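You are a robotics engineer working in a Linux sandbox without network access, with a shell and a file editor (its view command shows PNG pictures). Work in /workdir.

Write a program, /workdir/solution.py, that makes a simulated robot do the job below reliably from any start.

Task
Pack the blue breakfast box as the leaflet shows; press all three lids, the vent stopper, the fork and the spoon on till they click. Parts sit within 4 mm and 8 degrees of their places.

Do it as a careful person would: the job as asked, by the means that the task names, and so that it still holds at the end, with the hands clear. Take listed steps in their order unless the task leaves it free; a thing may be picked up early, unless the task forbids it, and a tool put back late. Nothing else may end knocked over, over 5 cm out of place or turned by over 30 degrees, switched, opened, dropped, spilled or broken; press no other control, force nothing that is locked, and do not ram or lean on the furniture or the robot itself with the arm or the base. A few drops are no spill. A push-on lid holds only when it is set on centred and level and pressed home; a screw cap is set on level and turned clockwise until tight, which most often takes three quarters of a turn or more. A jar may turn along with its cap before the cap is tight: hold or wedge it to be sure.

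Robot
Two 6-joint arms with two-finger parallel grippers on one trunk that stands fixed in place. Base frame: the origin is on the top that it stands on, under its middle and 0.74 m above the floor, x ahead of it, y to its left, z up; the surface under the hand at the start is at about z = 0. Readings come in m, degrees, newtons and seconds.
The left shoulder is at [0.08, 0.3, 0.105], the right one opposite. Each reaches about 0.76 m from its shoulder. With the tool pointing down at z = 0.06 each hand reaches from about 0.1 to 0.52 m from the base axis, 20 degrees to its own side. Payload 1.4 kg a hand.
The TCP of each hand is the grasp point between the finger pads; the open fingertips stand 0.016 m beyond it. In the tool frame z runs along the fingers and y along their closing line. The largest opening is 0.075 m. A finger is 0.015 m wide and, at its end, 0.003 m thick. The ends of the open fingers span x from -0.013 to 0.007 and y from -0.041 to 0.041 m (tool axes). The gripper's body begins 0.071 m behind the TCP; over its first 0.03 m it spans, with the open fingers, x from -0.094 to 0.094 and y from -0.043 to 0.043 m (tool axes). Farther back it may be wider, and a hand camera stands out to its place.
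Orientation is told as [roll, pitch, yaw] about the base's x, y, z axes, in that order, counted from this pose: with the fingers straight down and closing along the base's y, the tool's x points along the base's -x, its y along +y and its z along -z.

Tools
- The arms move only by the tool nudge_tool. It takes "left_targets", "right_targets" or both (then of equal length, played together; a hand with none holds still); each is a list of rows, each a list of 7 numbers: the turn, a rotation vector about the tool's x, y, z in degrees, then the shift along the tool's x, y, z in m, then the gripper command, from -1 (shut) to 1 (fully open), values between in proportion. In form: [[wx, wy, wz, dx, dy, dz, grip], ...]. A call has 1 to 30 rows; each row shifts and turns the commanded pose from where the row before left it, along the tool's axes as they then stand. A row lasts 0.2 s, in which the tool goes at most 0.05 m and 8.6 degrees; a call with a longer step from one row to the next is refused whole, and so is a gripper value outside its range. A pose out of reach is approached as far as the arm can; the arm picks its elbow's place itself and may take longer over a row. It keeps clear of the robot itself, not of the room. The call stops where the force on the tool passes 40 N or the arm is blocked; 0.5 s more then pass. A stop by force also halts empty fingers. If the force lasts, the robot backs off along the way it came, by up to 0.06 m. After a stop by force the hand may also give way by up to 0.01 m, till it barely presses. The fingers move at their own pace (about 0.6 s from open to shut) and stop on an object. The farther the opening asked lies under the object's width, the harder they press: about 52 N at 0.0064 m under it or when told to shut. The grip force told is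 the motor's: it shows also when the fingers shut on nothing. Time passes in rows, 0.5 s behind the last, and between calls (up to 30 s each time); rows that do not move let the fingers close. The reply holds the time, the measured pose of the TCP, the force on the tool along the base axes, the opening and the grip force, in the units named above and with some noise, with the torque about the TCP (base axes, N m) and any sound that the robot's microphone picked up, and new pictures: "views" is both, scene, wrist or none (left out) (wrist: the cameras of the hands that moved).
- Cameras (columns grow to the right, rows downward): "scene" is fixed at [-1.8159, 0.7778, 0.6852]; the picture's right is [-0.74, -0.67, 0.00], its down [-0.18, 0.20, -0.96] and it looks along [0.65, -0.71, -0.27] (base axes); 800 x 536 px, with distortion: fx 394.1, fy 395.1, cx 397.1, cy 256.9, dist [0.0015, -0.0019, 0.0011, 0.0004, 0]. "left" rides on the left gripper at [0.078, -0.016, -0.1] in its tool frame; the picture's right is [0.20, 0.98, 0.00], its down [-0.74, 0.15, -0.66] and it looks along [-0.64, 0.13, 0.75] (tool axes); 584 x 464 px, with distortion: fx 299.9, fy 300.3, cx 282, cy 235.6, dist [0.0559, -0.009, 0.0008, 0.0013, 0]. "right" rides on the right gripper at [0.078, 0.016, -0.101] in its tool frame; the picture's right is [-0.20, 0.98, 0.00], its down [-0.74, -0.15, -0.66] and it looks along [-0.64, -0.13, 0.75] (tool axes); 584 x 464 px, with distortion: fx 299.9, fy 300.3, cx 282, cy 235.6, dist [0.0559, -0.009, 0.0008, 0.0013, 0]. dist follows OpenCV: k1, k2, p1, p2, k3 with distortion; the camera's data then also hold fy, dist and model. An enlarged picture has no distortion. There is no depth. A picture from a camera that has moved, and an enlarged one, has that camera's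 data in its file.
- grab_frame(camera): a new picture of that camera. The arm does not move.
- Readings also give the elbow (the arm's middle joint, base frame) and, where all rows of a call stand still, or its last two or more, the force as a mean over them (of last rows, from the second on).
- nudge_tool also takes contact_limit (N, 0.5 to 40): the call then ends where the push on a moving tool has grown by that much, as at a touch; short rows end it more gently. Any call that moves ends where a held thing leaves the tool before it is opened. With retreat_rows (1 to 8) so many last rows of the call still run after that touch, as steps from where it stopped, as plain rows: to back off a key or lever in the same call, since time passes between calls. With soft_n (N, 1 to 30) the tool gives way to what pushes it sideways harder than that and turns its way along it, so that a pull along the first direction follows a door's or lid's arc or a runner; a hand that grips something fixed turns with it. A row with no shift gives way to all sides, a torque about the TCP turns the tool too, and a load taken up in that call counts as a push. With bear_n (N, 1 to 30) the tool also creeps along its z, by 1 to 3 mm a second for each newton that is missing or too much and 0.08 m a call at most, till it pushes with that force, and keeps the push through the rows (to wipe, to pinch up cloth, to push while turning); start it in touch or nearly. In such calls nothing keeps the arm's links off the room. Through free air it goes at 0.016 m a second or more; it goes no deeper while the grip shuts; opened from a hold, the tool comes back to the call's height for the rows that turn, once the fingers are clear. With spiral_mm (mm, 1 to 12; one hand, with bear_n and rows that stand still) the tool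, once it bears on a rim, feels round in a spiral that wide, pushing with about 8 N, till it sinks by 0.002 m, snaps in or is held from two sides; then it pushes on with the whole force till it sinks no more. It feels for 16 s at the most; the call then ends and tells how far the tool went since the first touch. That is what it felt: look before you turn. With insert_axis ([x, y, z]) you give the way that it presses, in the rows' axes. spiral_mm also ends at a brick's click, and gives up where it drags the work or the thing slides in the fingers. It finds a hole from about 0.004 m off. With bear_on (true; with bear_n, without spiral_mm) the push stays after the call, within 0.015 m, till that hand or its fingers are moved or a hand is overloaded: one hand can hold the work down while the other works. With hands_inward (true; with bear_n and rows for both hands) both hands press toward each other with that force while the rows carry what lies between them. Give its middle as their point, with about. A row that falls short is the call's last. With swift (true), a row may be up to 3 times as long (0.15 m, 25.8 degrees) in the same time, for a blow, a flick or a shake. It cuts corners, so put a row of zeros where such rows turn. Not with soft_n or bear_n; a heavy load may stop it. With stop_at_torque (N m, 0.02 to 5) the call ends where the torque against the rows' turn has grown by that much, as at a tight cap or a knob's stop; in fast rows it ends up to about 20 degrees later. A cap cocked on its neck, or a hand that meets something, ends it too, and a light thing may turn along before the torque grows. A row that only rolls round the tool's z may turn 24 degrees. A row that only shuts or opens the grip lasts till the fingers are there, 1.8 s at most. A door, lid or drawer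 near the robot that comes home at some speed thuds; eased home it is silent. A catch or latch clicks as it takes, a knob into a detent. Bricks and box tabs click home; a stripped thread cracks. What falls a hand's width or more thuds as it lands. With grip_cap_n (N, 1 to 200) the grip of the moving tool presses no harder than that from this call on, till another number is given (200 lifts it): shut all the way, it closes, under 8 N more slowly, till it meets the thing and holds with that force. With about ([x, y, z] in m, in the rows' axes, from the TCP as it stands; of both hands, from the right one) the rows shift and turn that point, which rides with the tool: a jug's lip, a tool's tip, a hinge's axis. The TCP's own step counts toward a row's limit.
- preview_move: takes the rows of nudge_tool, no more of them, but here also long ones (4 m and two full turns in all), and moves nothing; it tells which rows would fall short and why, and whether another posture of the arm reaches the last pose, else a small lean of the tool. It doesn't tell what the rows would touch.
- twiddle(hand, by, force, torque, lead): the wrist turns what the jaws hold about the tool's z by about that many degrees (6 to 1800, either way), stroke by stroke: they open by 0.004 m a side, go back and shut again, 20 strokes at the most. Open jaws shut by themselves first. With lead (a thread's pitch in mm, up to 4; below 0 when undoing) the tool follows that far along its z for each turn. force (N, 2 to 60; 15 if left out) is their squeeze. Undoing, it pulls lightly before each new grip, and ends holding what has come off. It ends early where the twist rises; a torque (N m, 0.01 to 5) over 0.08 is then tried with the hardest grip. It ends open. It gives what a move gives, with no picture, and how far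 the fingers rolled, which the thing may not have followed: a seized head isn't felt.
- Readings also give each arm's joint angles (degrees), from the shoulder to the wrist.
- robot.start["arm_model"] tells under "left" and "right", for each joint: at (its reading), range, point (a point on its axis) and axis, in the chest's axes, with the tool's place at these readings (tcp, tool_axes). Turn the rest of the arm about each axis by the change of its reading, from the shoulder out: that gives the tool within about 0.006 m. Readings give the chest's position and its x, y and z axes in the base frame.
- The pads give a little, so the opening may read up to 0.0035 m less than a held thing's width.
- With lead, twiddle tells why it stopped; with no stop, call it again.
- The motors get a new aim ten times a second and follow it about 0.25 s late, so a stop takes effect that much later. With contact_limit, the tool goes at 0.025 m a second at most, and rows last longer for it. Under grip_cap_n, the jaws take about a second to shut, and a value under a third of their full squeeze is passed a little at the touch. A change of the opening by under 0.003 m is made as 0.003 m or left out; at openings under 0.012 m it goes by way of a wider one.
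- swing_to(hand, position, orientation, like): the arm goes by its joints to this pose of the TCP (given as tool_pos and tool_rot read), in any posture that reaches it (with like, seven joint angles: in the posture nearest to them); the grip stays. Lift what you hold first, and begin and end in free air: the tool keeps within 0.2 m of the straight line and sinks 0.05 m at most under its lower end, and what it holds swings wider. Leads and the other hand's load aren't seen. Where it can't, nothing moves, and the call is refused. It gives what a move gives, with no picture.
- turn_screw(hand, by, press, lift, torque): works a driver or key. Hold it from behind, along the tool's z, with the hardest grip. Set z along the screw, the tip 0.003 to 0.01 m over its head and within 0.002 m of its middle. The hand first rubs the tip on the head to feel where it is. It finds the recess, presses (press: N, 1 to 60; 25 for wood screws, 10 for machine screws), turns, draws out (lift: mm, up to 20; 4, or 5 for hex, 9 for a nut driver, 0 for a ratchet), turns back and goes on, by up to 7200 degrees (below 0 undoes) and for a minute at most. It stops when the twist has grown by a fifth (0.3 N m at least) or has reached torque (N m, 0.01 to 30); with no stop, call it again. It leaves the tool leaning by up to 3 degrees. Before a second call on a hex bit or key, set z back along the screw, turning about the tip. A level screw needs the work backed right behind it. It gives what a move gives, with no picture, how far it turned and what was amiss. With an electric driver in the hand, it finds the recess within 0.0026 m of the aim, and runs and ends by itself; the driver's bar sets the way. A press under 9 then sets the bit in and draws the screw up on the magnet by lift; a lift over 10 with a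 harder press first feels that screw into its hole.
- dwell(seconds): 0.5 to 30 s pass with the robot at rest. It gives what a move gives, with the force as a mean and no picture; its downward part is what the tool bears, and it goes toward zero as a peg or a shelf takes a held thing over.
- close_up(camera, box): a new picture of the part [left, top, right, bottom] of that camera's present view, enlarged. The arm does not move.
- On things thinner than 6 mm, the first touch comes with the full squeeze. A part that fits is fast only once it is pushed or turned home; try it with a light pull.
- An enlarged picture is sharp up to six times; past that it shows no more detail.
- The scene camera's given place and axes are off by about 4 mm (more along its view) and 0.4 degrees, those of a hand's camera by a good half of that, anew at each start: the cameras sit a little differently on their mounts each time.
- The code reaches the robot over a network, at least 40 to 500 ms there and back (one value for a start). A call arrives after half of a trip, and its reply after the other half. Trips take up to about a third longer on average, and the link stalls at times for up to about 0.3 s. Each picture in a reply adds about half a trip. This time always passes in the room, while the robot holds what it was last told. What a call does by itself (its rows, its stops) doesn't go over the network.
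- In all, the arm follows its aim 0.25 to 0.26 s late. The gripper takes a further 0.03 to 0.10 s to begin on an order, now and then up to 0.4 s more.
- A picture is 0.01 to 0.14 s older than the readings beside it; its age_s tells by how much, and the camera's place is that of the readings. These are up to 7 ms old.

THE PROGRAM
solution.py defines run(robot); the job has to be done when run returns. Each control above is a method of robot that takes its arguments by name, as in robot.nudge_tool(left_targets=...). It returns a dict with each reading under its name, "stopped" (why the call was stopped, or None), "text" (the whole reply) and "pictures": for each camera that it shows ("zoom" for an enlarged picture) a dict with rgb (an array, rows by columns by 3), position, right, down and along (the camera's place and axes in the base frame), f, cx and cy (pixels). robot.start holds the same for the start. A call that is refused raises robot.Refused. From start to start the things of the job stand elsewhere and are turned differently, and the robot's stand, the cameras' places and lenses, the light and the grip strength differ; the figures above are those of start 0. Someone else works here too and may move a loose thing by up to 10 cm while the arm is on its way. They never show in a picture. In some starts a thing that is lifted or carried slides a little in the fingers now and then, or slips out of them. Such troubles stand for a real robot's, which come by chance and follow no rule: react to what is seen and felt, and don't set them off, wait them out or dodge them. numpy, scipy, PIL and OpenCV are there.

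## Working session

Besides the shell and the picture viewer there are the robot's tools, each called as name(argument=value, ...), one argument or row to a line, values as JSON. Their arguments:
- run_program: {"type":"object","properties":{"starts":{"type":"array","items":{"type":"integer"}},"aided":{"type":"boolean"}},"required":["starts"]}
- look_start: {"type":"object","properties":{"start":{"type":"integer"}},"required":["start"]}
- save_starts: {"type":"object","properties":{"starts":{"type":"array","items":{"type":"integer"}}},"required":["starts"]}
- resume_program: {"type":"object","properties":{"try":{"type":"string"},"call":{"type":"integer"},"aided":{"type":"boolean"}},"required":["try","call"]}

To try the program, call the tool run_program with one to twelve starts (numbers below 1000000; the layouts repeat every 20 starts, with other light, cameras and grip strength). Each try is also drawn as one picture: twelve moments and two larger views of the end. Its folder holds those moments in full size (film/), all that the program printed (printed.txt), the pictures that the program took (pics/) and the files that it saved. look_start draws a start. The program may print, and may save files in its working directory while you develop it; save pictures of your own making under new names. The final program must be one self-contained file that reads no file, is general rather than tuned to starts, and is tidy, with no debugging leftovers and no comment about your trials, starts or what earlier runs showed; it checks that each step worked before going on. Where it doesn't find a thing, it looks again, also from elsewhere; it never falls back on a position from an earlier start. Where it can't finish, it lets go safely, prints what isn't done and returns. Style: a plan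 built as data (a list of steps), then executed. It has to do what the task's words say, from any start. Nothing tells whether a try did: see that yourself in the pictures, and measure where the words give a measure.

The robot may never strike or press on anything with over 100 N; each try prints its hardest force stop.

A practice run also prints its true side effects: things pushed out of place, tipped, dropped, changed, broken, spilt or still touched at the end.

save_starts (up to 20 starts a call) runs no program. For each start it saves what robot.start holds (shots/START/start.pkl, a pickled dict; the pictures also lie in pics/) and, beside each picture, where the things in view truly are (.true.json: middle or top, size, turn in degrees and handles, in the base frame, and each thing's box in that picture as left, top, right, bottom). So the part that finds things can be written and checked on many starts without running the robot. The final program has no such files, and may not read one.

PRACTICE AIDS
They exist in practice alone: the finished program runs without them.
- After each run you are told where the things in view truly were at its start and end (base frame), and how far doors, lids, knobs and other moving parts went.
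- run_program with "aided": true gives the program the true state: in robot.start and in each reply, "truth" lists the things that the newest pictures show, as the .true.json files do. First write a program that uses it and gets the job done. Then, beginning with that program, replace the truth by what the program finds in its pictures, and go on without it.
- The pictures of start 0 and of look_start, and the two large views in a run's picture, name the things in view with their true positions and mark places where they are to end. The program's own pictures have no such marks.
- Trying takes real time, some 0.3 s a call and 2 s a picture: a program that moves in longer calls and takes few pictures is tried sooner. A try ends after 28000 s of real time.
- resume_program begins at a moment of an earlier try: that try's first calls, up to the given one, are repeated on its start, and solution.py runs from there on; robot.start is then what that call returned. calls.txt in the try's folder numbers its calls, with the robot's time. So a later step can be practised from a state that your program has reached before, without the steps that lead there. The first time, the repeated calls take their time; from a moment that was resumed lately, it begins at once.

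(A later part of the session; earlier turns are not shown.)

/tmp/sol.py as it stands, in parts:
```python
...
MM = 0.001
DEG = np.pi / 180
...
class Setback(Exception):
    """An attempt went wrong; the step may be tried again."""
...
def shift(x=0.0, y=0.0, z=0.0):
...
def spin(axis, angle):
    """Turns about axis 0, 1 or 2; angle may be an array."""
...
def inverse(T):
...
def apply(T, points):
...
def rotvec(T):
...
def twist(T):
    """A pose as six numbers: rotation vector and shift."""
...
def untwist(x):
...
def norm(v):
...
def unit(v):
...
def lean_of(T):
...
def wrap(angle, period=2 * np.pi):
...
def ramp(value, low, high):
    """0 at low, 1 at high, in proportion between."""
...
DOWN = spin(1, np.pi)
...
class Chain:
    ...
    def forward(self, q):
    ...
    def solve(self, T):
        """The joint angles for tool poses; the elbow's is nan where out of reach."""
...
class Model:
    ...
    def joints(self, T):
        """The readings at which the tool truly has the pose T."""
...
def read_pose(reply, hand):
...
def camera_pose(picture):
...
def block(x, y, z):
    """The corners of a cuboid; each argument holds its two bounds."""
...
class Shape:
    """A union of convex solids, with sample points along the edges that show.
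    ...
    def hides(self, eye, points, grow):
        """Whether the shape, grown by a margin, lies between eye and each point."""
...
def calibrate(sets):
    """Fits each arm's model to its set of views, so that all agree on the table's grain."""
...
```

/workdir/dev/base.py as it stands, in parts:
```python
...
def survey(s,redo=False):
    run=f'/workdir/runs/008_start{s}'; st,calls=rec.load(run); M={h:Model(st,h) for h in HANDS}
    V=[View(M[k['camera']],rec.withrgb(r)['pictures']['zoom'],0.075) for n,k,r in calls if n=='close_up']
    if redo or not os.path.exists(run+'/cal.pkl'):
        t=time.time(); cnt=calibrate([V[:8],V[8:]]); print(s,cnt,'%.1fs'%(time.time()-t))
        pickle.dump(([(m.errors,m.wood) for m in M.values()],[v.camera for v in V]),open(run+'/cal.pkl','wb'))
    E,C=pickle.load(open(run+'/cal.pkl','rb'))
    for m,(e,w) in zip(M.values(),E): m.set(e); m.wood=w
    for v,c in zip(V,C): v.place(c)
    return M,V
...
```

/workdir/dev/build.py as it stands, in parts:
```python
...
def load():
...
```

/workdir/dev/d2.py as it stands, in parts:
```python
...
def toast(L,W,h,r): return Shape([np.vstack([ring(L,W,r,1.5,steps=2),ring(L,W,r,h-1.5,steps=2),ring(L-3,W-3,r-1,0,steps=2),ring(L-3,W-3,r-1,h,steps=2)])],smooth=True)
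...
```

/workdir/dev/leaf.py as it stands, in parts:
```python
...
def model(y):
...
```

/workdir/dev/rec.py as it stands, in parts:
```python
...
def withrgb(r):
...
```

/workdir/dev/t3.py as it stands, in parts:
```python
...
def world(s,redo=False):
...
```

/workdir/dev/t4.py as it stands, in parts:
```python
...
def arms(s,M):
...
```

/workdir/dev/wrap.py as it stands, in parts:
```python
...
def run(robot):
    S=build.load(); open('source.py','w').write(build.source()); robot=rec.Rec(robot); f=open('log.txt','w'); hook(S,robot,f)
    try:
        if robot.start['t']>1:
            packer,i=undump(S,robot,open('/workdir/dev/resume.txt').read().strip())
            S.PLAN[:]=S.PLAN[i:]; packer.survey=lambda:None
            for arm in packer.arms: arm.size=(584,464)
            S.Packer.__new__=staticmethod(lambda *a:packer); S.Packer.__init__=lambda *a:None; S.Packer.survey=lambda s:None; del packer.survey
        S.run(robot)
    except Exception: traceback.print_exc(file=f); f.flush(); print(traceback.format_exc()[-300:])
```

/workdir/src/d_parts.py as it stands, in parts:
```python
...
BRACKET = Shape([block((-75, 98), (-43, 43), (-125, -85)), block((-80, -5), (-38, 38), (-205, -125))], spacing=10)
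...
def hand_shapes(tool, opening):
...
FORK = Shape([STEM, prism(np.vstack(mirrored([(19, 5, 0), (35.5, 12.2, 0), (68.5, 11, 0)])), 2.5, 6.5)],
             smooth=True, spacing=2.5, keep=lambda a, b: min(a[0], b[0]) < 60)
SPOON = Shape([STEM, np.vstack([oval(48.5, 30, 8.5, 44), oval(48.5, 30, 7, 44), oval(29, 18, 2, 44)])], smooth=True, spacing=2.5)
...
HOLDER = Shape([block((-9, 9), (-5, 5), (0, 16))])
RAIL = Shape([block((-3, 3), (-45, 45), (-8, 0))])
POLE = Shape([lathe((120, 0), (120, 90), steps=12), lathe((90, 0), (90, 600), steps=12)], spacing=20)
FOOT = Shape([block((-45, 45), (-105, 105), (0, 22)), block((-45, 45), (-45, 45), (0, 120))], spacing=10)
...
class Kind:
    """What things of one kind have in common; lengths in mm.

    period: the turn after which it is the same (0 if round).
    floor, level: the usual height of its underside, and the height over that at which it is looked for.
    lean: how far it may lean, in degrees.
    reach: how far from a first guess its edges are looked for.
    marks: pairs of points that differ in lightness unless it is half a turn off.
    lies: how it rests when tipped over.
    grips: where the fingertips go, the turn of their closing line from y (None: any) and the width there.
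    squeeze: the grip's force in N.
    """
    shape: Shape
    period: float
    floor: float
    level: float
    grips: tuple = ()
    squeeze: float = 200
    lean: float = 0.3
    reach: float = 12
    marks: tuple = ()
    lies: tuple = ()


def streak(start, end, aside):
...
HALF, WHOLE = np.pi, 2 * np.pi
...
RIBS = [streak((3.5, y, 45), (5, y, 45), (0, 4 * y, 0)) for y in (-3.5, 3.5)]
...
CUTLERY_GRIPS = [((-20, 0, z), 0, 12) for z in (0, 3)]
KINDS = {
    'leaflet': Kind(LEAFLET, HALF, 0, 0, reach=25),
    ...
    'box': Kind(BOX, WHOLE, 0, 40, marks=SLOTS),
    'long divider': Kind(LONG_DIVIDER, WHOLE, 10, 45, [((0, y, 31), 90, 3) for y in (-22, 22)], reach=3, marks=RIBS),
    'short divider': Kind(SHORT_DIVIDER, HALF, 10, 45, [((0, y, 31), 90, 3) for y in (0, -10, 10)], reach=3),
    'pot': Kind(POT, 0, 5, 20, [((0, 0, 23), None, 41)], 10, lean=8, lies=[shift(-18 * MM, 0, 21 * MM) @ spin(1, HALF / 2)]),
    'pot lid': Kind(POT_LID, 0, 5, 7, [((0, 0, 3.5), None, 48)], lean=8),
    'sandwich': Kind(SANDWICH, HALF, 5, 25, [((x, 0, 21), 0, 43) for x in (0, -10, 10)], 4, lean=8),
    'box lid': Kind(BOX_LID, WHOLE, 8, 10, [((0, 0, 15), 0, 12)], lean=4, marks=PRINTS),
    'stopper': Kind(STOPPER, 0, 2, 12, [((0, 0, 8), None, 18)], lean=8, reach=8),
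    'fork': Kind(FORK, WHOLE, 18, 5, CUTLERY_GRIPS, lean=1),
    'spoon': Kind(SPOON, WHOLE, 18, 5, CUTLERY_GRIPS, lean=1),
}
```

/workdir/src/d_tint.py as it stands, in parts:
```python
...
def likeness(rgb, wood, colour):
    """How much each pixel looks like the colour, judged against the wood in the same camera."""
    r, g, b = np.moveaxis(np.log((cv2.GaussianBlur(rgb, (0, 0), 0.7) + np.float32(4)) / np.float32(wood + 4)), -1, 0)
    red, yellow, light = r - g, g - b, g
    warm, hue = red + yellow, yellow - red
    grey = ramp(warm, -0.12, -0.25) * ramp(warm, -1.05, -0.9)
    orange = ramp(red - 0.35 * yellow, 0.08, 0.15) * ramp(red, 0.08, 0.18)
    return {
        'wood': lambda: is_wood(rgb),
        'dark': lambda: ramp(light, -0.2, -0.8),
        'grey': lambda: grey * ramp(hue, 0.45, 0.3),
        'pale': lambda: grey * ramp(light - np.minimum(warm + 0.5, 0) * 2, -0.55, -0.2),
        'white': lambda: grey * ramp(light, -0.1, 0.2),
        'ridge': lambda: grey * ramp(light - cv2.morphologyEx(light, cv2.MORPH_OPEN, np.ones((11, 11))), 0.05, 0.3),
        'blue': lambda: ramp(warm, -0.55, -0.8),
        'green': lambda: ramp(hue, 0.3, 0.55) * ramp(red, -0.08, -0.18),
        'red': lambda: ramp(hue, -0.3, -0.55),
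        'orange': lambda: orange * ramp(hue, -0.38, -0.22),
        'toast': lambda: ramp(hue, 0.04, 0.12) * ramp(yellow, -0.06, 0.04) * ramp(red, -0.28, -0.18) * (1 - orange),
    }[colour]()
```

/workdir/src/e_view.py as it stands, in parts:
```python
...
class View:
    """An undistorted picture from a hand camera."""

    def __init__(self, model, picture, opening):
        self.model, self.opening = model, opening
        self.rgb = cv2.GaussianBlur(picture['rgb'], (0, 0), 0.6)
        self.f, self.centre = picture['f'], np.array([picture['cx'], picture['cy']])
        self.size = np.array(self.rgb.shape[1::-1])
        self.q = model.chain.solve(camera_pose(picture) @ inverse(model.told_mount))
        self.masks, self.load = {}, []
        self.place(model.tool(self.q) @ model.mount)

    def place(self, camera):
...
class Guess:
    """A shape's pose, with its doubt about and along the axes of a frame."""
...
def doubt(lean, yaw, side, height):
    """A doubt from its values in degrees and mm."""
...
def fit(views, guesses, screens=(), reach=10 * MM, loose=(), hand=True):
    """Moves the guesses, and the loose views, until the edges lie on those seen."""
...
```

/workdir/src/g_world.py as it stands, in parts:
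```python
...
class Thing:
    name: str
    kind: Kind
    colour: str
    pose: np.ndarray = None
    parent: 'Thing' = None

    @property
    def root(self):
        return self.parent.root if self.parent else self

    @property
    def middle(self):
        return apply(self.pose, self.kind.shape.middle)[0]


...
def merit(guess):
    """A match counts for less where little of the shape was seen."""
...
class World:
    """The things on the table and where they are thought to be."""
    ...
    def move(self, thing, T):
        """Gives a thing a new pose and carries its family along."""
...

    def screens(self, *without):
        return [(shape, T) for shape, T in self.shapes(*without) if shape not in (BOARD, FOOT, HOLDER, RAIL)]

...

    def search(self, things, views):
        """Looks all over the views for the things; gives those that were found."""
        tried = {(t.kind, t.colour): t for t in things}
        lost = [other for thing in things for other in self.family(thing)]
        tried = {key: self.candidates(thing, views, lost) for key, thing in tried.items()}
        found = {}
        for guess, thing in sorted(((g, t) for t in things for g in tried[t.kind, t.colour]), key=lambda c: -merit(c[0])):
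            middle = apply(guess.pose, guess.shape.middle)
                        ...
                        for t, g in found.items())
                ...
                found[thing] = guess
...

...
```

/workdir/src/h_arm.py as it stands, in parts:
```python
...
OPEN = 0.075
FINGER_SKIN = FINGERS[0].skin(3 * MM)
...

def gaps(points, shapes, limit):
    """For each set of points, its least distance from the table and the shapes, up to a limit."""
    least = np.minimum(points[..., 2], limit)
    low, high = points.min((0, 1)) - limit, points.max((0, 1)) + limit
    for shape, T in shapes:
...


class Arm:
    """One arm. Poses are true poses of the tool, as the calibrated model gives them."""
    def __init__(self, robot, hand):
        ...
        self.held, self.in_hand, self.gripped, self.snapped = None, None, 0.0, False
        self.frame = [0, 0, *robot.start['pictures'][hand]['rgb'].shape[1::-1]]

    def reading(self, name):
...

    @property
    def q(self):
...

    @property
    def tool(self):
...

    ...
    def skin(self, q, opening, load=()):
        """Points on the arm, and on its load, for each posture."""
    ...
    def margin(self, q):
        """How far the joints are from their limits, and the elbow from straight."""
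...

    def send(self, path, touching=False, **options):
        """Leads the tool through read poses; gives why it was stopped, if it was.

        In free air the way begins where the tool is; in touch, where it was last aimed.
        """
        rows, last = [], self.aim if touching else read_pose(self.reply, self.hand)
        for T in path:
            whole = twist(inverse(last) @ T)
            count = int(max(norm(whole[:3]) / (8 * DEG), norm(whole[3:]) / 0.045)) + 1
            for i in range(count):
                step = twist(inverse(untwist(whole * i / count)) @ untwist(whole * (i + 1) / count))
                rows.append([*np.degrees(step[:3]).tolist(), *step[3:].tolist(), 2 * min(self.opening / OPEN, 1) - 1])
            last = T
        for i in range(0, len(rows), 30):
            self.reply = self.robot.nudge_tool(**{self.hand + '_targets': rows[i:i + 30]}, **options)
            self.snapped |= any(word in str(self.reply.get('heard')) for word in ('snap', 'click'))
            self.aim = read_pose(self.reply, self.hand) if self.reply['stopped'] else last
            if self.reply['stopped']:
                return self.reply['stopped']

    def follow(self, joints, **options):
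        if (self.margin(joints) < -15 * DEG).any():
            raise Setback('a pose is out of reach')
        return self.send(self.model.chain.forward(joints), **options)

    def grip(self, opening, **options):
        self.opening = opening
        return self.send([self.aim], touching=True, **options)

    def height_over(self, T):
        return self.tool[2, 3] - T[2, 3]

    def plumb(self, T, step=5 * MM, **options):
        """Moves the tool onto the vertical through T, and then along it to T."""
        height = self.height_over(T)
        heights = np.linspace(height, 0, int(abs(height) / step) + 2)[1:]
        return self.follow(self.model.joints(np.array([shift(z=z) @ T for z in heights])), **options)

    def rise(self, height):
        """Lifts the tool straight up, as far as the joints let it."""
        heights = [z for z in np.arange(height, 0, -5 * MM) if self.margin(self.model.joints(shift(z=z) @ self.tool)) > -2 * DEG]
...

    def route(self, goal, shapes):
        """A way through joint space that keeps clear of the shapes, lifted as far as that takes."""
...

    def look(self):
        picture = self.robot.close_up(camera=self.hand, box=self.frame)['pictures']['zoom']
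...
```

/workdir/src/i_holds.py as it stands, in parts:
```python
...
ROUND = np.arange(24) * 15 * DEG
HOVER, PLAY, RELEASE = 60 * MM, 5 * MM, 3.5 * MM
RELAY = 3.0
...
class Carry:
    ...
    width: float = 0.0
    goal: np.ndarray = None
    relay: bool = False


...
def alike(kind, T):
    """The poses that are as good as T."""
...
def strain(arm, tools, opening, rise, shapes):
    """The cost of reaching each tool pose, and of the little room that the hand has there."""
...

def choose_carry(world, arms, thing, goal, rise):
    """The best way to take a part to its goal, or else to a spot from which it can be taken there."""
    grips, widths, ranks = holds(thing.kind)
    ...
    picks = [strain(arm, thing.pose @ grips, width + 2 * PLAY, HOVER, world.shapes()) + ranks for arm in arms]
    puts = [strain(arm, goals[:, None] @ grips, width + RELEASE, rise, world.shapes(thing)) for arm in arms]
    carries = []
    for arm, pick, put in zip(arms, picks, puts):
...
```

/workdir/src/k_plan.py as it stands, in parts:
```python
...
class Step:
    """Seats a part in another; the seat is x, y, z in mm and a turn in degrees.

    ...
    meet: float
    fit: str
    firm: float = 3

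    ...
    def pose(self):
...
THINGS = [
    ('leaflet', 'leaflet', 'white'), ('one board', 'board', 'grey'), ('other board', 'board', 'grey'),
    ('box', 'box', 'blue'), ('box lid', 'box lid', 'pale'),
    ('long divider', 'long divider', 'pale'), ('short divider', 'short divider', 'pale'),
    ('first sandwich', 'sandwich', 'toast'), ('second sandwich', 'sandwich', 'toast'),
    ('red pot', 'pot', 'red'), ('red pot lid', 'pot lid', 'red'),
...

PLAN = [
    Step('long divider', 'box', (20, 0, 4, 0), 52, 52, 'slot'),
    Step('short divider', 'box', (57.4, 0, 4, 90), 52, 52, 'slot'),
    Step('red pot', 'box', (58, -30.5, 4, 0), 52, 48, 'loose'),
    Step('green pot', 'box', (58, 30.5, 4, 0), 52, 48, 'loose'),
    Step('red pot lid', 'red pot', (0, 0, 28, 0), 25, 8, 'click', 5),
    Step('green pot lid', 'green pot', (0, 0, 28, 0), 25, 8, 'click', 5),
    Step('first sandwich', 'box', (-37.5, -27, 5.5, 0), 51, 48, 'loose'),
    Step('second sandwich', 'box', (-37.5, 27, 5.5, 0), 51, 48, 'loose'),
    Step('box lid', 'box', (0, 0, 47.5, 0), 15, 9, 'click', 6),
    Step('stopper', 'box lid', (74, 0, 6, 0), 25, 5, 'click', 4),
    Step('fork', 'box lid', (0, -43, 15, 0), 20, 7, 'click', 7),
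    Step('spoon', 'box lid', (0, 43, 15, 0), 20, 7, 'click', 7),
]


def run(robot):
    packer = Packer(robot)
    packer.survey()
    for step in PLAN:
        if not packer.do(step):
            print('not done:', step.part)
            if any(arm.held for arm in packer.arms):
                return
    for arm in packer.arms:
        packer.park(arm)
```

```bash
cd /workdir; python - <<'EOF'
def edit(p,*pairs):
    p='/workdir/'+p; s=open(p).read()
    for a,b in pairs:
        assert s.count(a)==1,(p,a,s.count(a))
        s=s.replace(a,b)
    open(p,'w').write(s)
open('/workdir/dev/ed.py','w').write('''def edit(p,*pairs):
    p='/workdir/'+p; s=open(p).read()
    for a,b in pairs:
        assert s.count(a)==1,(p,a,s.count(a))
        s=s.replace(a,b)
    open(p,'w').write(s)
def between(p,start,end,new):
    p='/workdir/'+p; s=open(p).read(); assert s.count(start)==1,(start,s.count(start)); a=s.index(start); b=s.index(end,a+1) if end else len(s)
    open(p,'w').write(s[:a]+new+s[b:])
''')
EOF
./py - <<'EOF'
from ed import *
edit('src/e_view.py',("def __init__(self, model, picture, opening):\n        self.model, self.opening = model, opening","def __init__(self, model, q, opening, picture):\n        self.model, self.q, self.opening = model, q, opening"),
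 ("        self.q = model.chain.solve(camera_pose(picture) @ inverse(model.told_mount))\n",""))
edit('dev/base.py',("    V=[View(M[k['camera']],rec.withrgb(r)['pictures']['zoom'],0.075) for n,k,r in calls if n=='close_up']",
"    V=[View(M[k['camera']],M[k['camera']].chain.solve(read_pose(p[2],k['camera'])),0.075,rec.withrgb(r)['pictures']['zoom']) for p,(n,k,r) in zip(calls,calls[1:]) if n=='close_up']"))
edit('src/d_tint.py',("        'blue': lambda:","        'warm': lambda: ramp(warm, -0.3, -0.1) * ramp(light, -1.6, -1.2),\n        'blue': lambda:"))
edit('src/d_parts.py',("RAIL = Shape([block((-3, 3), (-45, 45), (-8, 0))])","RAIL = Shape([block((-3, 3), (-32, 32), (-8, 0))])"),
 ("    squeeze: the grip's force in N.\n","    squeeze, give: the grip's force in N, and how much narrower that makes it.\n    stands: the fixtures that it rests in at first.\n"),
 ("    squeeze: float = 200\n","    squeeze: float = 200\n    give: float = 2\n"),
 ("    lies: tuple = ()\n","    lies: tuple = ()\n    stands: tuple = ()\n"),
 ("KINDS = {","RAILS = [(RAIL, shift(x * MM)) for x in (-55, 15)]\nKINDS = {"),
 ("reach=3, marks=RIBS),","reach=3, marks=RIBS,\n                         stands=[(HOLDER, shift(y=y * MM)) for y in (-35, 35)]),"),
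 ("(0, -10, 10)], reach=3),","(0, -10, 10)], reach=3,\n                          stands=[(HOLDER, shift(y=y * MM)) for y in (-21, 21)]),"),
 ("(0, -10, 10)], 4, lean=8)","(0, -10, 10)], 4, 9, lean=8)"),
 ("'fork': Kind(FORK, WHOLE, 18, 5, CUTLERY_GRIPS, lean=1)","'fork': Kind(FORK, WHOLE, 18, 5, CUTLERY_GRIPS, lean=1, stands=RAILS)"),
 ("'spoon': Kind(SPOON, WHOLE, 18, 5, CUTLERY_GRIPS, lean=1)","'spoon': Kind(SPOON, WHOLE, 18, 5, CUTLERY_GRIPS, lean=1, stands=RAILS)"))
edit('src/g_world.py',("views)\n\n    def search(","views)\n        self.fixtures += [(shape, t.pose @ T) for t in self.things.values() if t.pose is not None for shape, T in t.kind.stands]\n\n    def search("))
between('src/h_arm.py','    def send(self','    def route(','''    def send(self, path, touching=False, **options):
        """Leads the tool through read poses; gives why it was stopped, if it was.

        In free air the steps count from where the tool is, which makes up for its sag;
        in touch they count from where it was last aimed.
        """
        rows, last = [], self.aim if touching else read_pose(self.reply, self.hand)
        for T in path:
            whole = twist(inverse(last) @ T)
            count = int(max(norm(whole[:3]) / (8 * DEG), norm(whole[3:]) / 0.045)) + 1
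            for i in range(count):
                step = twist(inverse(untwist(whole * i / count)) @ untwist(whole * (i + 1) / count))
                rows.append([*np.degrees(step[:3]).tolist(), *step[3:].tolist(), 2 * min(self.opening / OPEN, 1) - 1])
            last = T
        for i in range(0, len(rows), 30):
            self.reply = self.robot.nudge_tool(**{self.hand + '_targets': rows[i:i + 30]}, **options)
            self.snapped |= any(word in str(self.reply.get('heard')) for word in ('snap', 'click'))
            self.aim = read_pose(self.reply, self.hand) if self.reply['stopped'] else last
            if self.held and self.reading('width') < self.gripped - min(self.held.kind.give * MM + 4 * MM, 0.7 * self.gripped):
                self.held.pose, self.held.lost, self.held = self.tool @ self.in_hand, True, None
                raise Setback('the hand is empty')
            if self.reply['stopped']:
                return self.reply['stopped']

    def follow(self, joints, **options):
        if (self.margin(joints) < -15 * DEG).any():
            raise Setback('a pose is out of reach')
        return self.send(self.model.chain.forward(joints), **options)

    def grip(self, opening, **options):
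        self.opening = opening
        return self.send([self.aim], touching=True, **options)

    def height_over(self, T):
        return self.tool[2, 3] - T[2, 3]

    def plumb(self, T, step=5 * MM, **options):
        """Moves the tool onto the vertical through T, and then along it to T."""
        height = self.height_over(T)
        heights = np.linspace(height, 0, int(abs(height) / step) + 2)[1:]
        return self.follow(self.model.joints(np.array([shift(z=z) @ T for z in heights])), **options)

    def rise(self, height):
        """Lifts the tool straight up, as far as the joints let it."""
        heights = [z for z in np.arange(height, 0, -5 * MM) if self.margin(self.model.joints(shift(z=z) @ self.tool)) > -2 * DEG]
        if heights:
            self.plumb(shift(z=heights[0]) @ self.tool, 12 * MM)

    def lower(self, T, *pauses):
        """Lowers the tool gently onto T, setting it in line at each pause; gives how far above T it ends.

        Friction can stop the arm too, so a stop counts only if a short push gets no further.
        """
        for pause in [p for p in pauses if p < self.height_over(T) - 1 * MM] + [0]:
            goal = shift(z=pause) @ T
            while self.plumb(goal, contact_limit=15) and self.height_over(goal) > 2 * MM:
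                before = self.height_over(goal)
                self.plumb(shift(z=max(before - 6 * MM, 0)) @ goal)
                if before - self.height_over(goal) < 2.5 * MM or self.height_over(goal) < 2 * MM:
                    break
            if self.height_over(goal) > 3 * MM:
                self.ease()
                break
        return self.height_over(T)

    def press(self):
        """Pushes the load straight down, harder and harder, until it snaps in."""
        q, chain, aim = self.q, self.model.chain, self.aim
        wind_up = chain.wind_up(q, self.in_hand[:3, 3])
        for force in range(10, 71, 5):
            if self.snapped or self.send([chain.forward(q + force * wind_up)] * 2, touching=True):
                break
            note('press', force, twist(inverse(chain.forward(q)) @ chain.forward(self.q)))
            if self.reading('ft_force')[2] > 36:
                break
        self.ease()

    def ease(self):
        """Takes the push off."""
        self.send([read_pose(self.reply, self.hand)] * 2, touching=True)

    def roomiest(self, T, width, shapes):
        """The opening at which the fingers, with the tool at T, are farthest from both a part and the shapes."""
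        plays = np.arange(1.5, 7, 0.5) * MM
        fingers = np.array([FINGER_SKIN + [0, width / 2 + play, 0] for play in plays])
        room = gaps(apply(T, np.concatenate([fingers, fingers * [1, -1, 1]], axis=1)), shapes, 8 * MM, table=False)
        return max(width + 2 * plays[np.minimum(room, plays).argmax()], 12.5 * MM)

''')
between('src/h_arm.py','    def look(self):',None,'''    def look(self, points=None):
        """A picture, enlarged to the points if there are any."""
        low, high = np.zeros(2), self.size
        if points is not None:
            local = apply(inverse(self.tool @ self.model.mount), points)
            pixels = local[:, :2] / local[:, 2:].clip(1e-3) * self.f + self.size / 2
            half = self.size * np.clip((np.ptp(pixels, axis=0) / self.size).max() / 2 + 0.06, 0.15, 0.5)
            middle = np.clip((pixels.min(0) + pixels.max(0)) / 2, half, self.size - half)
            low, high = middle - half, middle + half
        picture = self.robot.close_up(camera=self.hand, box=np.r_[low, high].astype(int).tolist())['pictures']['zoom']
        return View(self.model, self.q, self.reading('width'), picture)
''')
edit('src/h_arm.py',("        self.frame = [0, 0, *robot.start['pictures'][hand]['rgb'].shape[1::-1]]\n","        picture = robot.start['pictures'][hand]\n        self.size, self.f = np.array(picture['rgb'].shape[1::-1]), picture['f']\n"),
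 ("def gaps(points, shapes, limit):","def gaps(points, shapes, limit, table=True):"),
 ("    least = np.minimum(points[..., 2], limit)\n","    least = np.minimum(points[..., 2] + (not table), limit)\n"))
edit('src/g_world.py',("    parent: 'Thing' = None\n","    parent: 'Thing' = None\n    lost: bool = False\n"))
edit('src/i_holds.py',("HOVER, PLAY, RELEASE = 60 * MM, 5 * MM, 3.5 * MM","HOVER, PLAY = 60 * MM, 3 * MM"),
 ("def choose_carry(world, arms, thing, goal, rise):\n    \"\"\"The best way to take a part to its goal, or else to a spot from which it can be taken there.\"\"\"",
  "def choose_carry(world, arms, thing, goal, rise, tried):\n    \"\"\"The best way to take a part to its goal, or else to a spot from which it can be taken there.\n\n    Holds like those that were tried in vain cost more.\n    \"\"\""),
 ("    puts = [strain(arm, goals[:, None] @ grips, width + RELEASE, rise, world.shapes(thing)) for arm in arms]\n",
  "    puts = [strain(arm, goals[:, None] @ grips, width + 2 * MM - thing.kind.give * MM / 2, rise, world.shapes(thing)) for arm in arms]\n    for carry in tried:\n        picks[arms.index(carry.arm)] += 1.5 * ramp(norm(rotvec(inverse(carry.hold) @ grips)), 90 * DEG, 0)\n"))
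EOF
cat > src/j_skills.py <<'EOF'


# -------------------------------------------------------------------- skills

SURVEY = np.radians([(8, 16, 83, 79, -33, 97), (7, -33, 125, 79, -36, 90), (-30, -24, 127, 75, -36, 87),
                     (-86, -48, 129, 73, -40, 91), (-25, -45, 127, 69, 36, -98), (-14, 6, 80, 79, 39, -93),
                     (22, -6, 87, 80, 36, -85), (108, -47, 128, 66, 36, -100)])
PARK = np.radians([65, -3, 85, 84, 0, 0])
MIRROR = {'left': np.ones(6), 'right': np.array([-1, 1, 1, 1, -1, -1])}
TIPS = shift(z=16 * MM)
FIRM = np.r_[np.array([0.5, 3, 0.5]) * DEG, np.array([3, 0.7, 2]) * MM]
SLID = np.r_[np.array([0.7, 10, 0.7]) * DEG, np.array([6, 0.7, 6]) * MM]


def note(*words):
    pass


def corners(shape, T):
    return apply(T, block(*zip(shape.low, shape.high)))


def stray(shape, T, seat):
    """How far a part at T is off its seat: the most that any of its corners is aside, and its height."""
    turned = inverse(seat) @ T
    off = corners(shape, turned) - corners(shape, np.eye(4)) if shape.radius > 0.035 else turned[None, :3, 3]
    return norm(off[:, :2]).max(), off[:, 2].mean()


class Packer:

    def __init__(self, robot):
        self.arms = [Arm(robot, hand) for hand in MIRROR]
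        self.world = World(THINGS)

    def other(self, arm):
        return self.arms[arm is self.arms[0]]

    def obstacles(self, arm):
        return self.world.shapes(arm.held) + self.other(arm).shapes()

    def travel(self, arm, q):
        if arm.margin(q) < -10 * DEG:
            raise Setback('a pose is out of reach')
        if np.abs(q - arm.q).max() > 1 * DEG:
            stopped = arm.follow(arm.route(q, self.obstacles(arm)))
            if stopped:
                arm.rise(HOVER / 2)
                raise Setback(stopped)

    def park(self, arm):
        self.travel(arm, PARK * MIRROR[arm.hand])

    def survey(self):
        sets = []
        for arm in self.arms:
            sets.append([])
            for q in SURVEY * MIRROR[arm.hand]:
                arm.follow(np.linspace(arm.q, q, int(np.abs(q - arm.q).max() / 0.1) + 2)[1:])
                sets[-1].append(arm.look())
        calibrate(sets)
        self.world.fixtures = [(POLE, self.arms[0].model.foot)] + [
            (FOOT, arm.model.foot @ shift(*arm.model.chain.base[:2])) for arm in self.arms]
        self.world.survey(sum(sets, []))

    def vantages(self, arm, point, slant, distances, avoid=(), demerit=lambda eye: 0):
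        """Postures from which the arm's camera sees the point at about this slant, best first."""
        way = arm.model.mount[:3, :3] @ unit(np.array([0, -0.4, 1]))
        aims = np.array([shift(*-(arm.model.mount[:3, 3] + distance * way)) for distance in distances])
        tools = (shift(*point) @ spin(2, ROUND)[:, None, None, None] @ DOWN @ spin(0, np.arange(-40, 41, 20) * DEG)[:, None, None]
                 @ spin(1, np.arange(-60, 46, 15) * DEG)[:, None] @ aims).reshape(-1, 4, 4)
        q, eyes = arm.model.joints(tools), (tools @ arm.model.mount)[:, :3, 3]
        cost = ((np.arccos(-tools[:, 2, :3] @ way) - slant) / (12 * DEG)) ** 2 + 0.5 * np.abs(q - arm.q).max(1) + 8 * norm(eyes - point)
        able = np.flatnonzero(arm.margin(q) > 5 * DEG)
        found, shapes = [], self.obstacles(arm) + list(avoid)
        for i in sorted(able[np.argsort(cost[able])][:300], key=lambda i: cost[i] + demerit(eyes[i])):
            if len(found) < 3 and all(norm(eyes[i] - eyes[j]) > 0.1 for j in found):
                if gaps(arm.skin(q[i:i + 1], OPEN), shapes, 0.05)[0] > 0.03 + 0.015 * bool(avoid):
                    found.append(i)
        return list(q[found])

    def guess(self, thing, slack=3.0):
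        tilted = lean_of(thing.pose) > 2 * DEG and not thing.parent
        return Guess(thing.kind.shape, self.world.tint(thing), thing.pose, doubt(4 if tilted else 0.3, slack, slack, 1))

    def accept(self, thing, guess):
        """Takes a measured pose over if the fit was good."""
        note('sight', thing.name, twist(shift(*-thing.middle) @ guess.pose @ inverse(thing.pose) @ shift(*thing.middle)), guess)
        good = merit(guess) > 0.3 and (guess.match > 0.6 or guess.shape.radius < 0.1)
        if good and thing.kind.shape.radius > 0.1:
            self.world.move(thing, guess.pose)
        elif good:
            thing.pose = guess.pose
        return good

    def sight(self, thing, view):
        """Measures a thing near where it should be; tells whether it is there."""
        guess = self.guess(thing)
        fit([view], [guess], self.world.screens(thing, *(arm.held for arm in self.arms)), min(5, thing.kind.reach) * MM)
        return self.accept(thing, guess)

    def find(self, thing):
        """Looks for a thing that is not where it was, from more and more places."""
        note('find', thing.name)
        views, point = [], np.r_[thing.middle[:2], 0.02]
        for arm in sorted(self.arms, key=lambda arm: norm(arm.model.chain.base - point)):
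            if not arm.held:
                self.park(self.other(arm))
                arm.opening = OPEN
                for q in self.vantages(arm, point, 20 * DEG, [0.3]) + list(SURVEY * MIRROR[arm.hand]):
                    self.travel(arm, q)
                    views.append(arm.look())
                    if len(views) > 1 and self.world.search([thing], views):
                        note('found', thing.pose[:3, 3] * 1000, lean_of(thing.pose) / DEG)
                        thing.lost = False
                        return
        raise Setback(f'the {thing.name} is not to be seen')

    def pick(self, carry, thing):
        arm = carry.arm
        self.park(self.other(arm))
        arm.opening = OPEN
        self.travel(arm, arm.model.joints(shift(z=HOVER) @ thing.pose @ carry.hold))
        clear = apply(thing.pose, thing.kind.shape.corners)[:, 2].max() - (thing.pose @ carry.hold @ TIPS)[2, 3] + 10 * MM
        for low in (False, True):
            if not self.sight(thing, arm.look()):
                arm.rise(HOVER * low)
                thing.lost = True
                raise Setback(f'the {thing.name} is not where it was')
            if not low:
                arm.opening = arm.roomiest(thing.pose @ carry.hold, carry.width, self.world.shapes(thing))
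                arm.plumb(shift(z=clear) @ thing.pose @ carry.hold, 8 * MM)
        left = arm.lower(thing.pose @ carry.hold, clear - 6 * MM)
        note('down', left * 1000, twist(inverse(thing.pose @ carry.hold) @ arm.tool))
        if left > 4 * MM:
            arm.rise(HOVER)
            raise Setback(f'the fingers did not get round the {thing.name}')
        arm.grip(0, grip_cap_n=thing.kind.squeeze)
        arm.grip(0)
        if not -min(thing.kind.give * MM + 3 * MM, 0.7 * carry.width) < arm.reading('width') - carry.width < 4 * MM:
            arm.grip(max(arm.reading('width') + 5 * MM, carry.width + 2 * PLAY))
            arm.rise(HOVER)
            thing.lost = True
            raise Setback(f'the {thing.name} is not in the hand')
        arm.held, arm.in_hand, arm.gripped, thing.parent = thing, inverse(carry.hold), carry.width, None
        arm.in_hand[[0, 2], 3] = (inverse(arm.tool) @ thing.pose)[[0, 2], 3]
        arm.rise(HOVER)

    def let_go(self, arm, rise):
        thing, arm.held = arm.held, None
        thing.pose = arm.tool @ arm.in_hand
        arm.grip(arm.roomiest(arm.tool, arm.gripped, self.world.shapes(thing)))
        arm.rise(rise)

    def post_watcher(self, arm, T):
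        """Puts the other hand's camera where it sees the held part from a new side, with the tool at T."""
        watcher, shape = self.other(arm), arm.held.kind.shape
        points = apply(T @ arm.in_hand, shape.points[::1 + len(shape.points) // 60])
        middle, hand = points.mean(0), hand_shapes(T, arm.gripped) + [(BRACKET, T)]
        own = unit((T @ arm.model.mount)[:3, 3] - middle)

        def demerit(eye):
            hidden = np.any([part.hides(apply(inverse(at), eye)[0], apply(inverse(at), points), 0) for part, at in hand], axis=0)
            return 8 * hidden.mean() + 4 * (unit(eye - middle) @ own).clip(0) ** 4

        avoid = arm.shapes(arm.model.joints(T)) + arm.shapes(arm.model.joints(shift(z=HOVER) @ T))
        for q in self.vantages(watcher, middle, 50 * DEG, [0.3, 0.38, 0.46], avoid, demerit)[:1]:
            watcher.opening = OPEN
            self.travel(watcher, q)
            return watcher

    def line_up(self, arm, base, watcher):
        """Measures the held part and what it goes to, with both cameras; tells whether that is still there."""
        thing, views = arm.held, [arm.look()]
        thing.pose = views[0].tool @ arm.in_hand
        if watcher:
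            views.append(watcher.look(np.vstack([corners(t.kind.shape, t.pose) for t in (thing, base)])))
            views[1].load = arm.shapes()[:3] + [(BRACKET, views[0].tool)]
        screens = self.world.screens(thing, base)
        held = Guess(thing.kind.shape, self.world.tint(thing), thing.pose, FIRM, views[0].tool)
        fixed = self.guess(base)
        fit(views, [fixed, held], screens, 5 * MM, views[1:])
        note('held', thing.name, twist(inverse(views[0].tool) @ held.pose @ inverse(arm.in_hand)), held)
        if held.match < 0.85:
            slides = [Guess(held.shape, held.colour, views[0].tool @ shift(z=z * MM) @ spin(1, angle * DEG) @ arm.in_hand, SLID, views[0].tool)
                      for z, angle in product((3, 10), (-10, 0, 10))]
            for slid in slides:
                fit(views, [slid], screens + [(fixed.shape, fixed.pose)], 6 * MM)
            held = max([held] + slides, key=lambda guess: guess.match + 0.08 * (guess is held))
            note('slid?', twist(inverse(views[0].tool) @ held.pose @ inverse(arm.in_hand)), held)
        if merit(held) > 0.2:
            arm.in_hand = inverse(views[0].tool) @ held.pose
        base.lost = not self.accept(base, fixed)
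        note('at', ('truth', thing, views[0].tool @ arm.in_hand, self.world['box']))
        return not base.lost

    def put(self, carry, step):
        arm, thing, parent = carry.arm, carry.arm.held, self.world[step.into]
        base = parent if parent.kind.shape.radius > 0.1 else parent.parent
        seat, clear, meet = carry.seat, step.clear * MM, step.meet * MM

        def above(height=0):
            return shift(z=height) @ parent.pose @ seat @ inverse(arm.in_hand)

        def look():
            if not self.line_up(arm, base, watcher):
                arm.rise(clear + 30 * MM - arm.height_over(above()))
                raise Setback(f'the {base.name} is not where it was')

        watcher = self.post_watcher(arm, above(meet))
        self.travel(arm, arm.model.joints(above(clear + 15 * MM)))
        look()
        arm.snapped = False
        for _ in range(5):
            arm.lower(above(meet + 9 * MM), clear - meet - 6 * MM)
            look()
            arm.lower(above(), meet + 6 * MM, meet + 3 * MM)
            look()
            aside, high = stray(thing.kind.shape, arm.tool @ arm.in_hand, parent.pose @ seat)
            note('down', aside * 1000, high * 1000, arm.height_over(above()) * 1000)
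            if arm.snapped or aside < 2.5 * MM and high < step.stop * MM:
                if step.clicks:
                    arm.press()
                    note('pressed', arm.snapped, twist(inverse(above()) @ arm.tool))
                if arm.snapped or not step.clicks:
                    self.let_go(arm, clear + 10 * MM)
                    thing.parent = parent
                    return
            arm.rise(meet + 9 * MM - high)
        arm.rise(clear - meet + 6 * MM)
        raise Setback(f'the {thing.name} does not go in')

    def set_down(self, carry):
        arm, thing = carry.arm, carry.arm.held
        self.travel(arm, arm.model.joints(shift(z=HOVER * 0.75) @ carry.seat @ inverse(arm.in_hand)))
        arm.lower(carry.seat @ inverse(arm.in_hand), 5 * MM)
        self.let_go(arm, HOVER)
        thing.pose = carry.seat

    def inspect(self, arm, step):
        """Looks down on a part that was put in; tells whether it is in its place."""
        thing, parent = self.world[step.part], self.world[step.into]
        base = parent if parent.kind.shape.radius > 0.1 else parent.parent
        self.park(self.other(arm))
        arm.opening = OPEN
        self.travel(arm, self.vantages(arm, thing.middle, 5 * DEG, [0.21, 0.26])[0])
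        view = arm.look()
        self.sight(base, view)
        seat = min(alike(thing.kind, parent.pose @ step.pose), key=lambda T: norm(rotvec(inverse(T) @ thing.pose)))
        thing.pose = shift(*(thing.pose - seat)[:2, 3]) @ seat
        seen = self.sight(thing, view)
        note('seated', seen, twist(inverse(seat) @ thing.pose), ('truth', thing, thing.pose, self.world['box']))
        return True

    def do(self, step):
        thing, parent = self.world[step.part], self.world[step.into]
        tried, carry = [], None
        for _ in range(8):
            try:
                for lost in self.world.things.values():
                    if lost.lost:
                        self.find(lost)
                if not any(arm.held for arm in self.arms):
                    carry = choose_carry(self.world, self.arms, thing, parent.pose @ step.pose, (step.clear + 15) * MM, tried)
                    note('carry', step.part, carry.arm.hand, carry.cost, carry.relay, np.arccos(-(thing.pose @ carry.hold)[2, 2]) / DEG)
                    if not np.isfinite(carry.cost):
                        return False
                    if not carry.relay:
                        carry.seat = inverse(parent.pose) @ carry.seat
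                    self.pick(carry, thing)
                if carry.relay:
                    self.set_down(carry)
                else:
                    self.put(carry, step)
                    if self.inspect(carry.arm, step):
                        return True
            except Setback as setback:
                note('setback', setback)
                tried += [carry] * (carry is not None and not thing.lost and not carry.arm.held)
        return False
EOF
./py - <<'EOF'
from ed import *
edit('src/i_holds.py',("    goal: np.ndarray = None\n","    seat: np.ndarray = None\n"))
edit('src/g_world.py',("    def screens(self, *without):","""    def tint(self, thing):
        \"\"\"The colour to look for; the box's light takes the yellow out of toast.\"\"\"
        local = apply(inverse(self['box'].pose), thing.middle)[0]
        return 'warm' if thing.colour == 'toast' and (np.abs(local) < [0.1, 0.07, 0.12]).all() else thing.colour

    def screens(self, *without):"""))
between('src/k_plan.py','    fit: str','    @property','    stop: float = 3\n    clicks: bool = False\n\n')
between('src/k_plan.py','PLAN = [',None,'''PLAN = [
    Step('long divider', 'box', (20.1, 0, 4, 0), 52, 50),
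    Step('short divider', 'box', (57.5, 0, 4, 90), 52, 50),
    Step('red pot', 'box', (58, -30.5, 4, 0), 52, 0),
    Step('green pot', 'box', (58, 30.5, 4, 0), 52, 0),
    Step('red pot lid', 'red pot', (0, 0, 28, 0), 25, 8, 5, clicks=True),
    Step('green pot lid', 'green pot', (0, 0, 28, 0), 25, 8, 5, clicks=True),
    Step('first sandwich', 'box', (-37.5, -27, 5, 0), 51, 0),
    Step('second sandwich', 'box', (-37.5, 27, 5, 0), 51, 0),
    Step('box lid', 'box', (0, 0, 47.5, 0), 15, 9, 6, clicks=True),
    Step('stopper', 'box lid', (74, 0, 6, 0), 25, 5, 4, clicks=True),
    Step('fork', 'box lid', (0, -43, 15, 0), 20, 7, 8, clicks=True),
    Step('spoon', 'box lid', (0, 43, 15, 0), 20, 7, 8, clicks=True),
]


def run(robot):
    packer = Packer(robot)
    packer.survey()
    for step in PLAN:
        if not packer.do(step):
            print('not done:', step.part)
            return
    for arm in packer.arms:
        packer.park(arm)
''')
edit('dev/wrap.py',("            for arm in packer.arms: arm.size=(584,464)\n",""))
import build; build.load()
EOF
```

```text
(no output)
```

run_program(
  starts=[0,8],
  aided=true,
)

```text
start 0: the program ran to its end; ended at 699 s after 498 calls; force stops 0; side effects: lunch red lid is still touched; picture: runs/012_start0/film.png
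truly, at the start (base frame, m): blue breakfast box middle [0.306, -0.043, 0.028], turned -97.0 degrees; long divider middle [0.404, 0.128, 0.033], turned -90.0 degrees; short divider middle [0.259, 0.13, 0.033], turned 0.0 degrees; green dip pot middle [0.135, 0.151, 0.018], turned -166.0 degrees; red dip pot middle [0.234, 0.295, 0.028], turned -90.0 degrees; toasted sandwich middle [0.501, 0.359, 0.024], turned -55.0 degrees; toasted sandwich middle [0.173, 0.007, 0.016], turned -111.0 degrees; red pot lid middle [0.291, 0.379, 0.015], turned -117.0 degrees; box lid middle [0.461, -0.399, 0.026], turned -171.0 degrees; orange fork middle [0.234, -0.309, 0.023], turned -90.0 degrees; orange spoon middle [0.294, -0.308, 0.023], turned -90.0 degrees; black packing board middle [0.344, -0.355, 0.009], turned -90.0 degrees; grey packing board middle [0.344, 0.235, 0.013], turned -90.0 degrees; white salad board middle [0.316, -0.36, -0.158], turned -90.0 degrees; beech toast board middle [0.316, 0.22, -0.137], turned -90.0 degrees; leaflet middle [0.609, -0.066, 0.133], turned -91.0 degrees
truly, at the end (base frame, m): blue breakfast box middle [0.306, -0.048, 0.028], turned -97.0 degrees; long divider middle [0.303, -0.069, 0.027], turned -97.0 degrees; short divider middle [0.299, -0.104, 0.027], turned -97.0 degrees; green dip pot middle [0.325, -0.108, 0.022], turned 119.0 degrees; red dip pot middle [0.27, -0.111, 0.022], turned -70.0 degrees; toasted sandwich middle [0.501, 0.359, 0.024], turned -55.0 degrees; toasted sandwich middle [0.173, 0.007, 0.016], turned -111.0 degrees; red pot lid middle [0.266, -0.103, 0.076], turned 114.0 degrees; box lid middle [0.461, -0.399, 0.026], turned -171.0 degrees; orange fork middle [0.234, -0.309, 0.023], turned -90.0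 degrees; orange spoon middle [0.294, -0.308, 0.023], turned -90.0 degrees; napkin middle [0.326, -0.62, 0.024], its own corners [[0.333, -0.635, 0.001], [0.389, -0.701, 0.005], [0.402, -0.629, 0.031], [0.207, -0.533, 0.003]], 23% lying open; black packing board middle [0.344, -0.355, 0.009], turned -90.0 degrees; leaflet middle [0.609, -0.066, 0.133], turned -91.0 degrees; grey packing board middle [0.344, 0.235, 0.013], turned -90.0 degrees; white salad board middle [0.316, -0.36, -0.158], turned -90.0 degrees
not done: red pot lid

start 8: the program ran to its end; ended at 652 s after 566 calls; force stops 0; side effects: lunch green lid is still touched; picture: runs/012_start8/film.png
truly, at the start (base frame, m): blue breakfast box middle [0.301, -0.072, 0.028], turned -95.0 degrees; long divider middle [0.404, 0.128, 0.033], turned -90.0 degrees; short divider middle [0.259, 0.13, 0.033], turned 0.0 degrees; green dip pot middle [0.385, 0.397, 0.024], turned 157.0 degrees; red dip pot middle [0.234, 0.295, 0.028], turned -90.0 degrees; toasted sandwich middle [0.22, 0.391, 0.025], turned 165.0 degrees; toasted sandwich middle [0.493, 0.198, 0.026], turned 165.0 degrees; green pot lid middle [0.314, 0.21, 0.015], turned -90.0 degrees; red pot lid middle [0.189, 0.091, 0.011], turned 85.0 degrees; box lid middle [0.384, -0.321, 0.026], turned -91.0 degrees; orange fork middle [0.214, -0.303, 0.023], turned -91.0 degrees; orange spoon middle [0.274, -0.304, 0.023], turned -91.0 degrees; grey packing board middle [0.344, 0.235, 0.013], turned -90.0 degrees; black packing board middle [0.324, -0.351, 0.009], turned -91.0 degrees; leaflet middle [0.596, -0.06, 0.133], turned -90.0 degrees; napkin middle [0.326, -0.62, 0.024], its own corners [[0.333, -0.635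, 0.001], [0.389, -0.701, 0.005], [0.402, -0.629, 0.031], [0.207, -0.533, 0.003]], 23% lying open
truly, at the end (base frame, m): blue breakfast box middle [0.284, -0.071, 0.028], turned -101.0 degrees; long divider middle [0.279, -0.092, 0.027], turned -101.0 degrees; short divider middle [0.272, -0.127, 0.027], turned -100.0 degrees; green dip pot middle [0.301, -0.128, 0.022], turned 36.0 degrees; toasted sandwich middle [0.22, 0.391, 0.024], turned 166.0 degrees; toasted sandwich middle [0.493, 0.198, 0.026], turned 165.0 degrees; green pot lid middle [0.305, -0.135, 0.077], turned -27.0 degrees; red pot lid middle [0.242, -0.122, 0.037], turned -136.0 degrees; box lid middle [0.384, -0.321, 0.026], turned -91.0 degrees; orange fork middle [0.214, -0.303, 0.023], turned -91.0 degrees; orange spoon middle [0.274, -0.304, 0.023], turned -91.0 degrees; black packing board middle [0.324, -0.351, 0.009], turned -91.0 degrees; napkin middle [0.326, -0.62, 0.024], its own corners [[0.333, -0.635, 0.001], [0.389, -0.701, 0.005], [0.402, -0.629, 0.031], [0.207, -0.533, 0.003]], 23% lying open; leaflet middle [0.596, -0.06, 0.133], turned -90.0 degrees; grey packing board middle [0.344, 0.235, 0.013], turned -90.0 degrees
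not done: green pot lid
```

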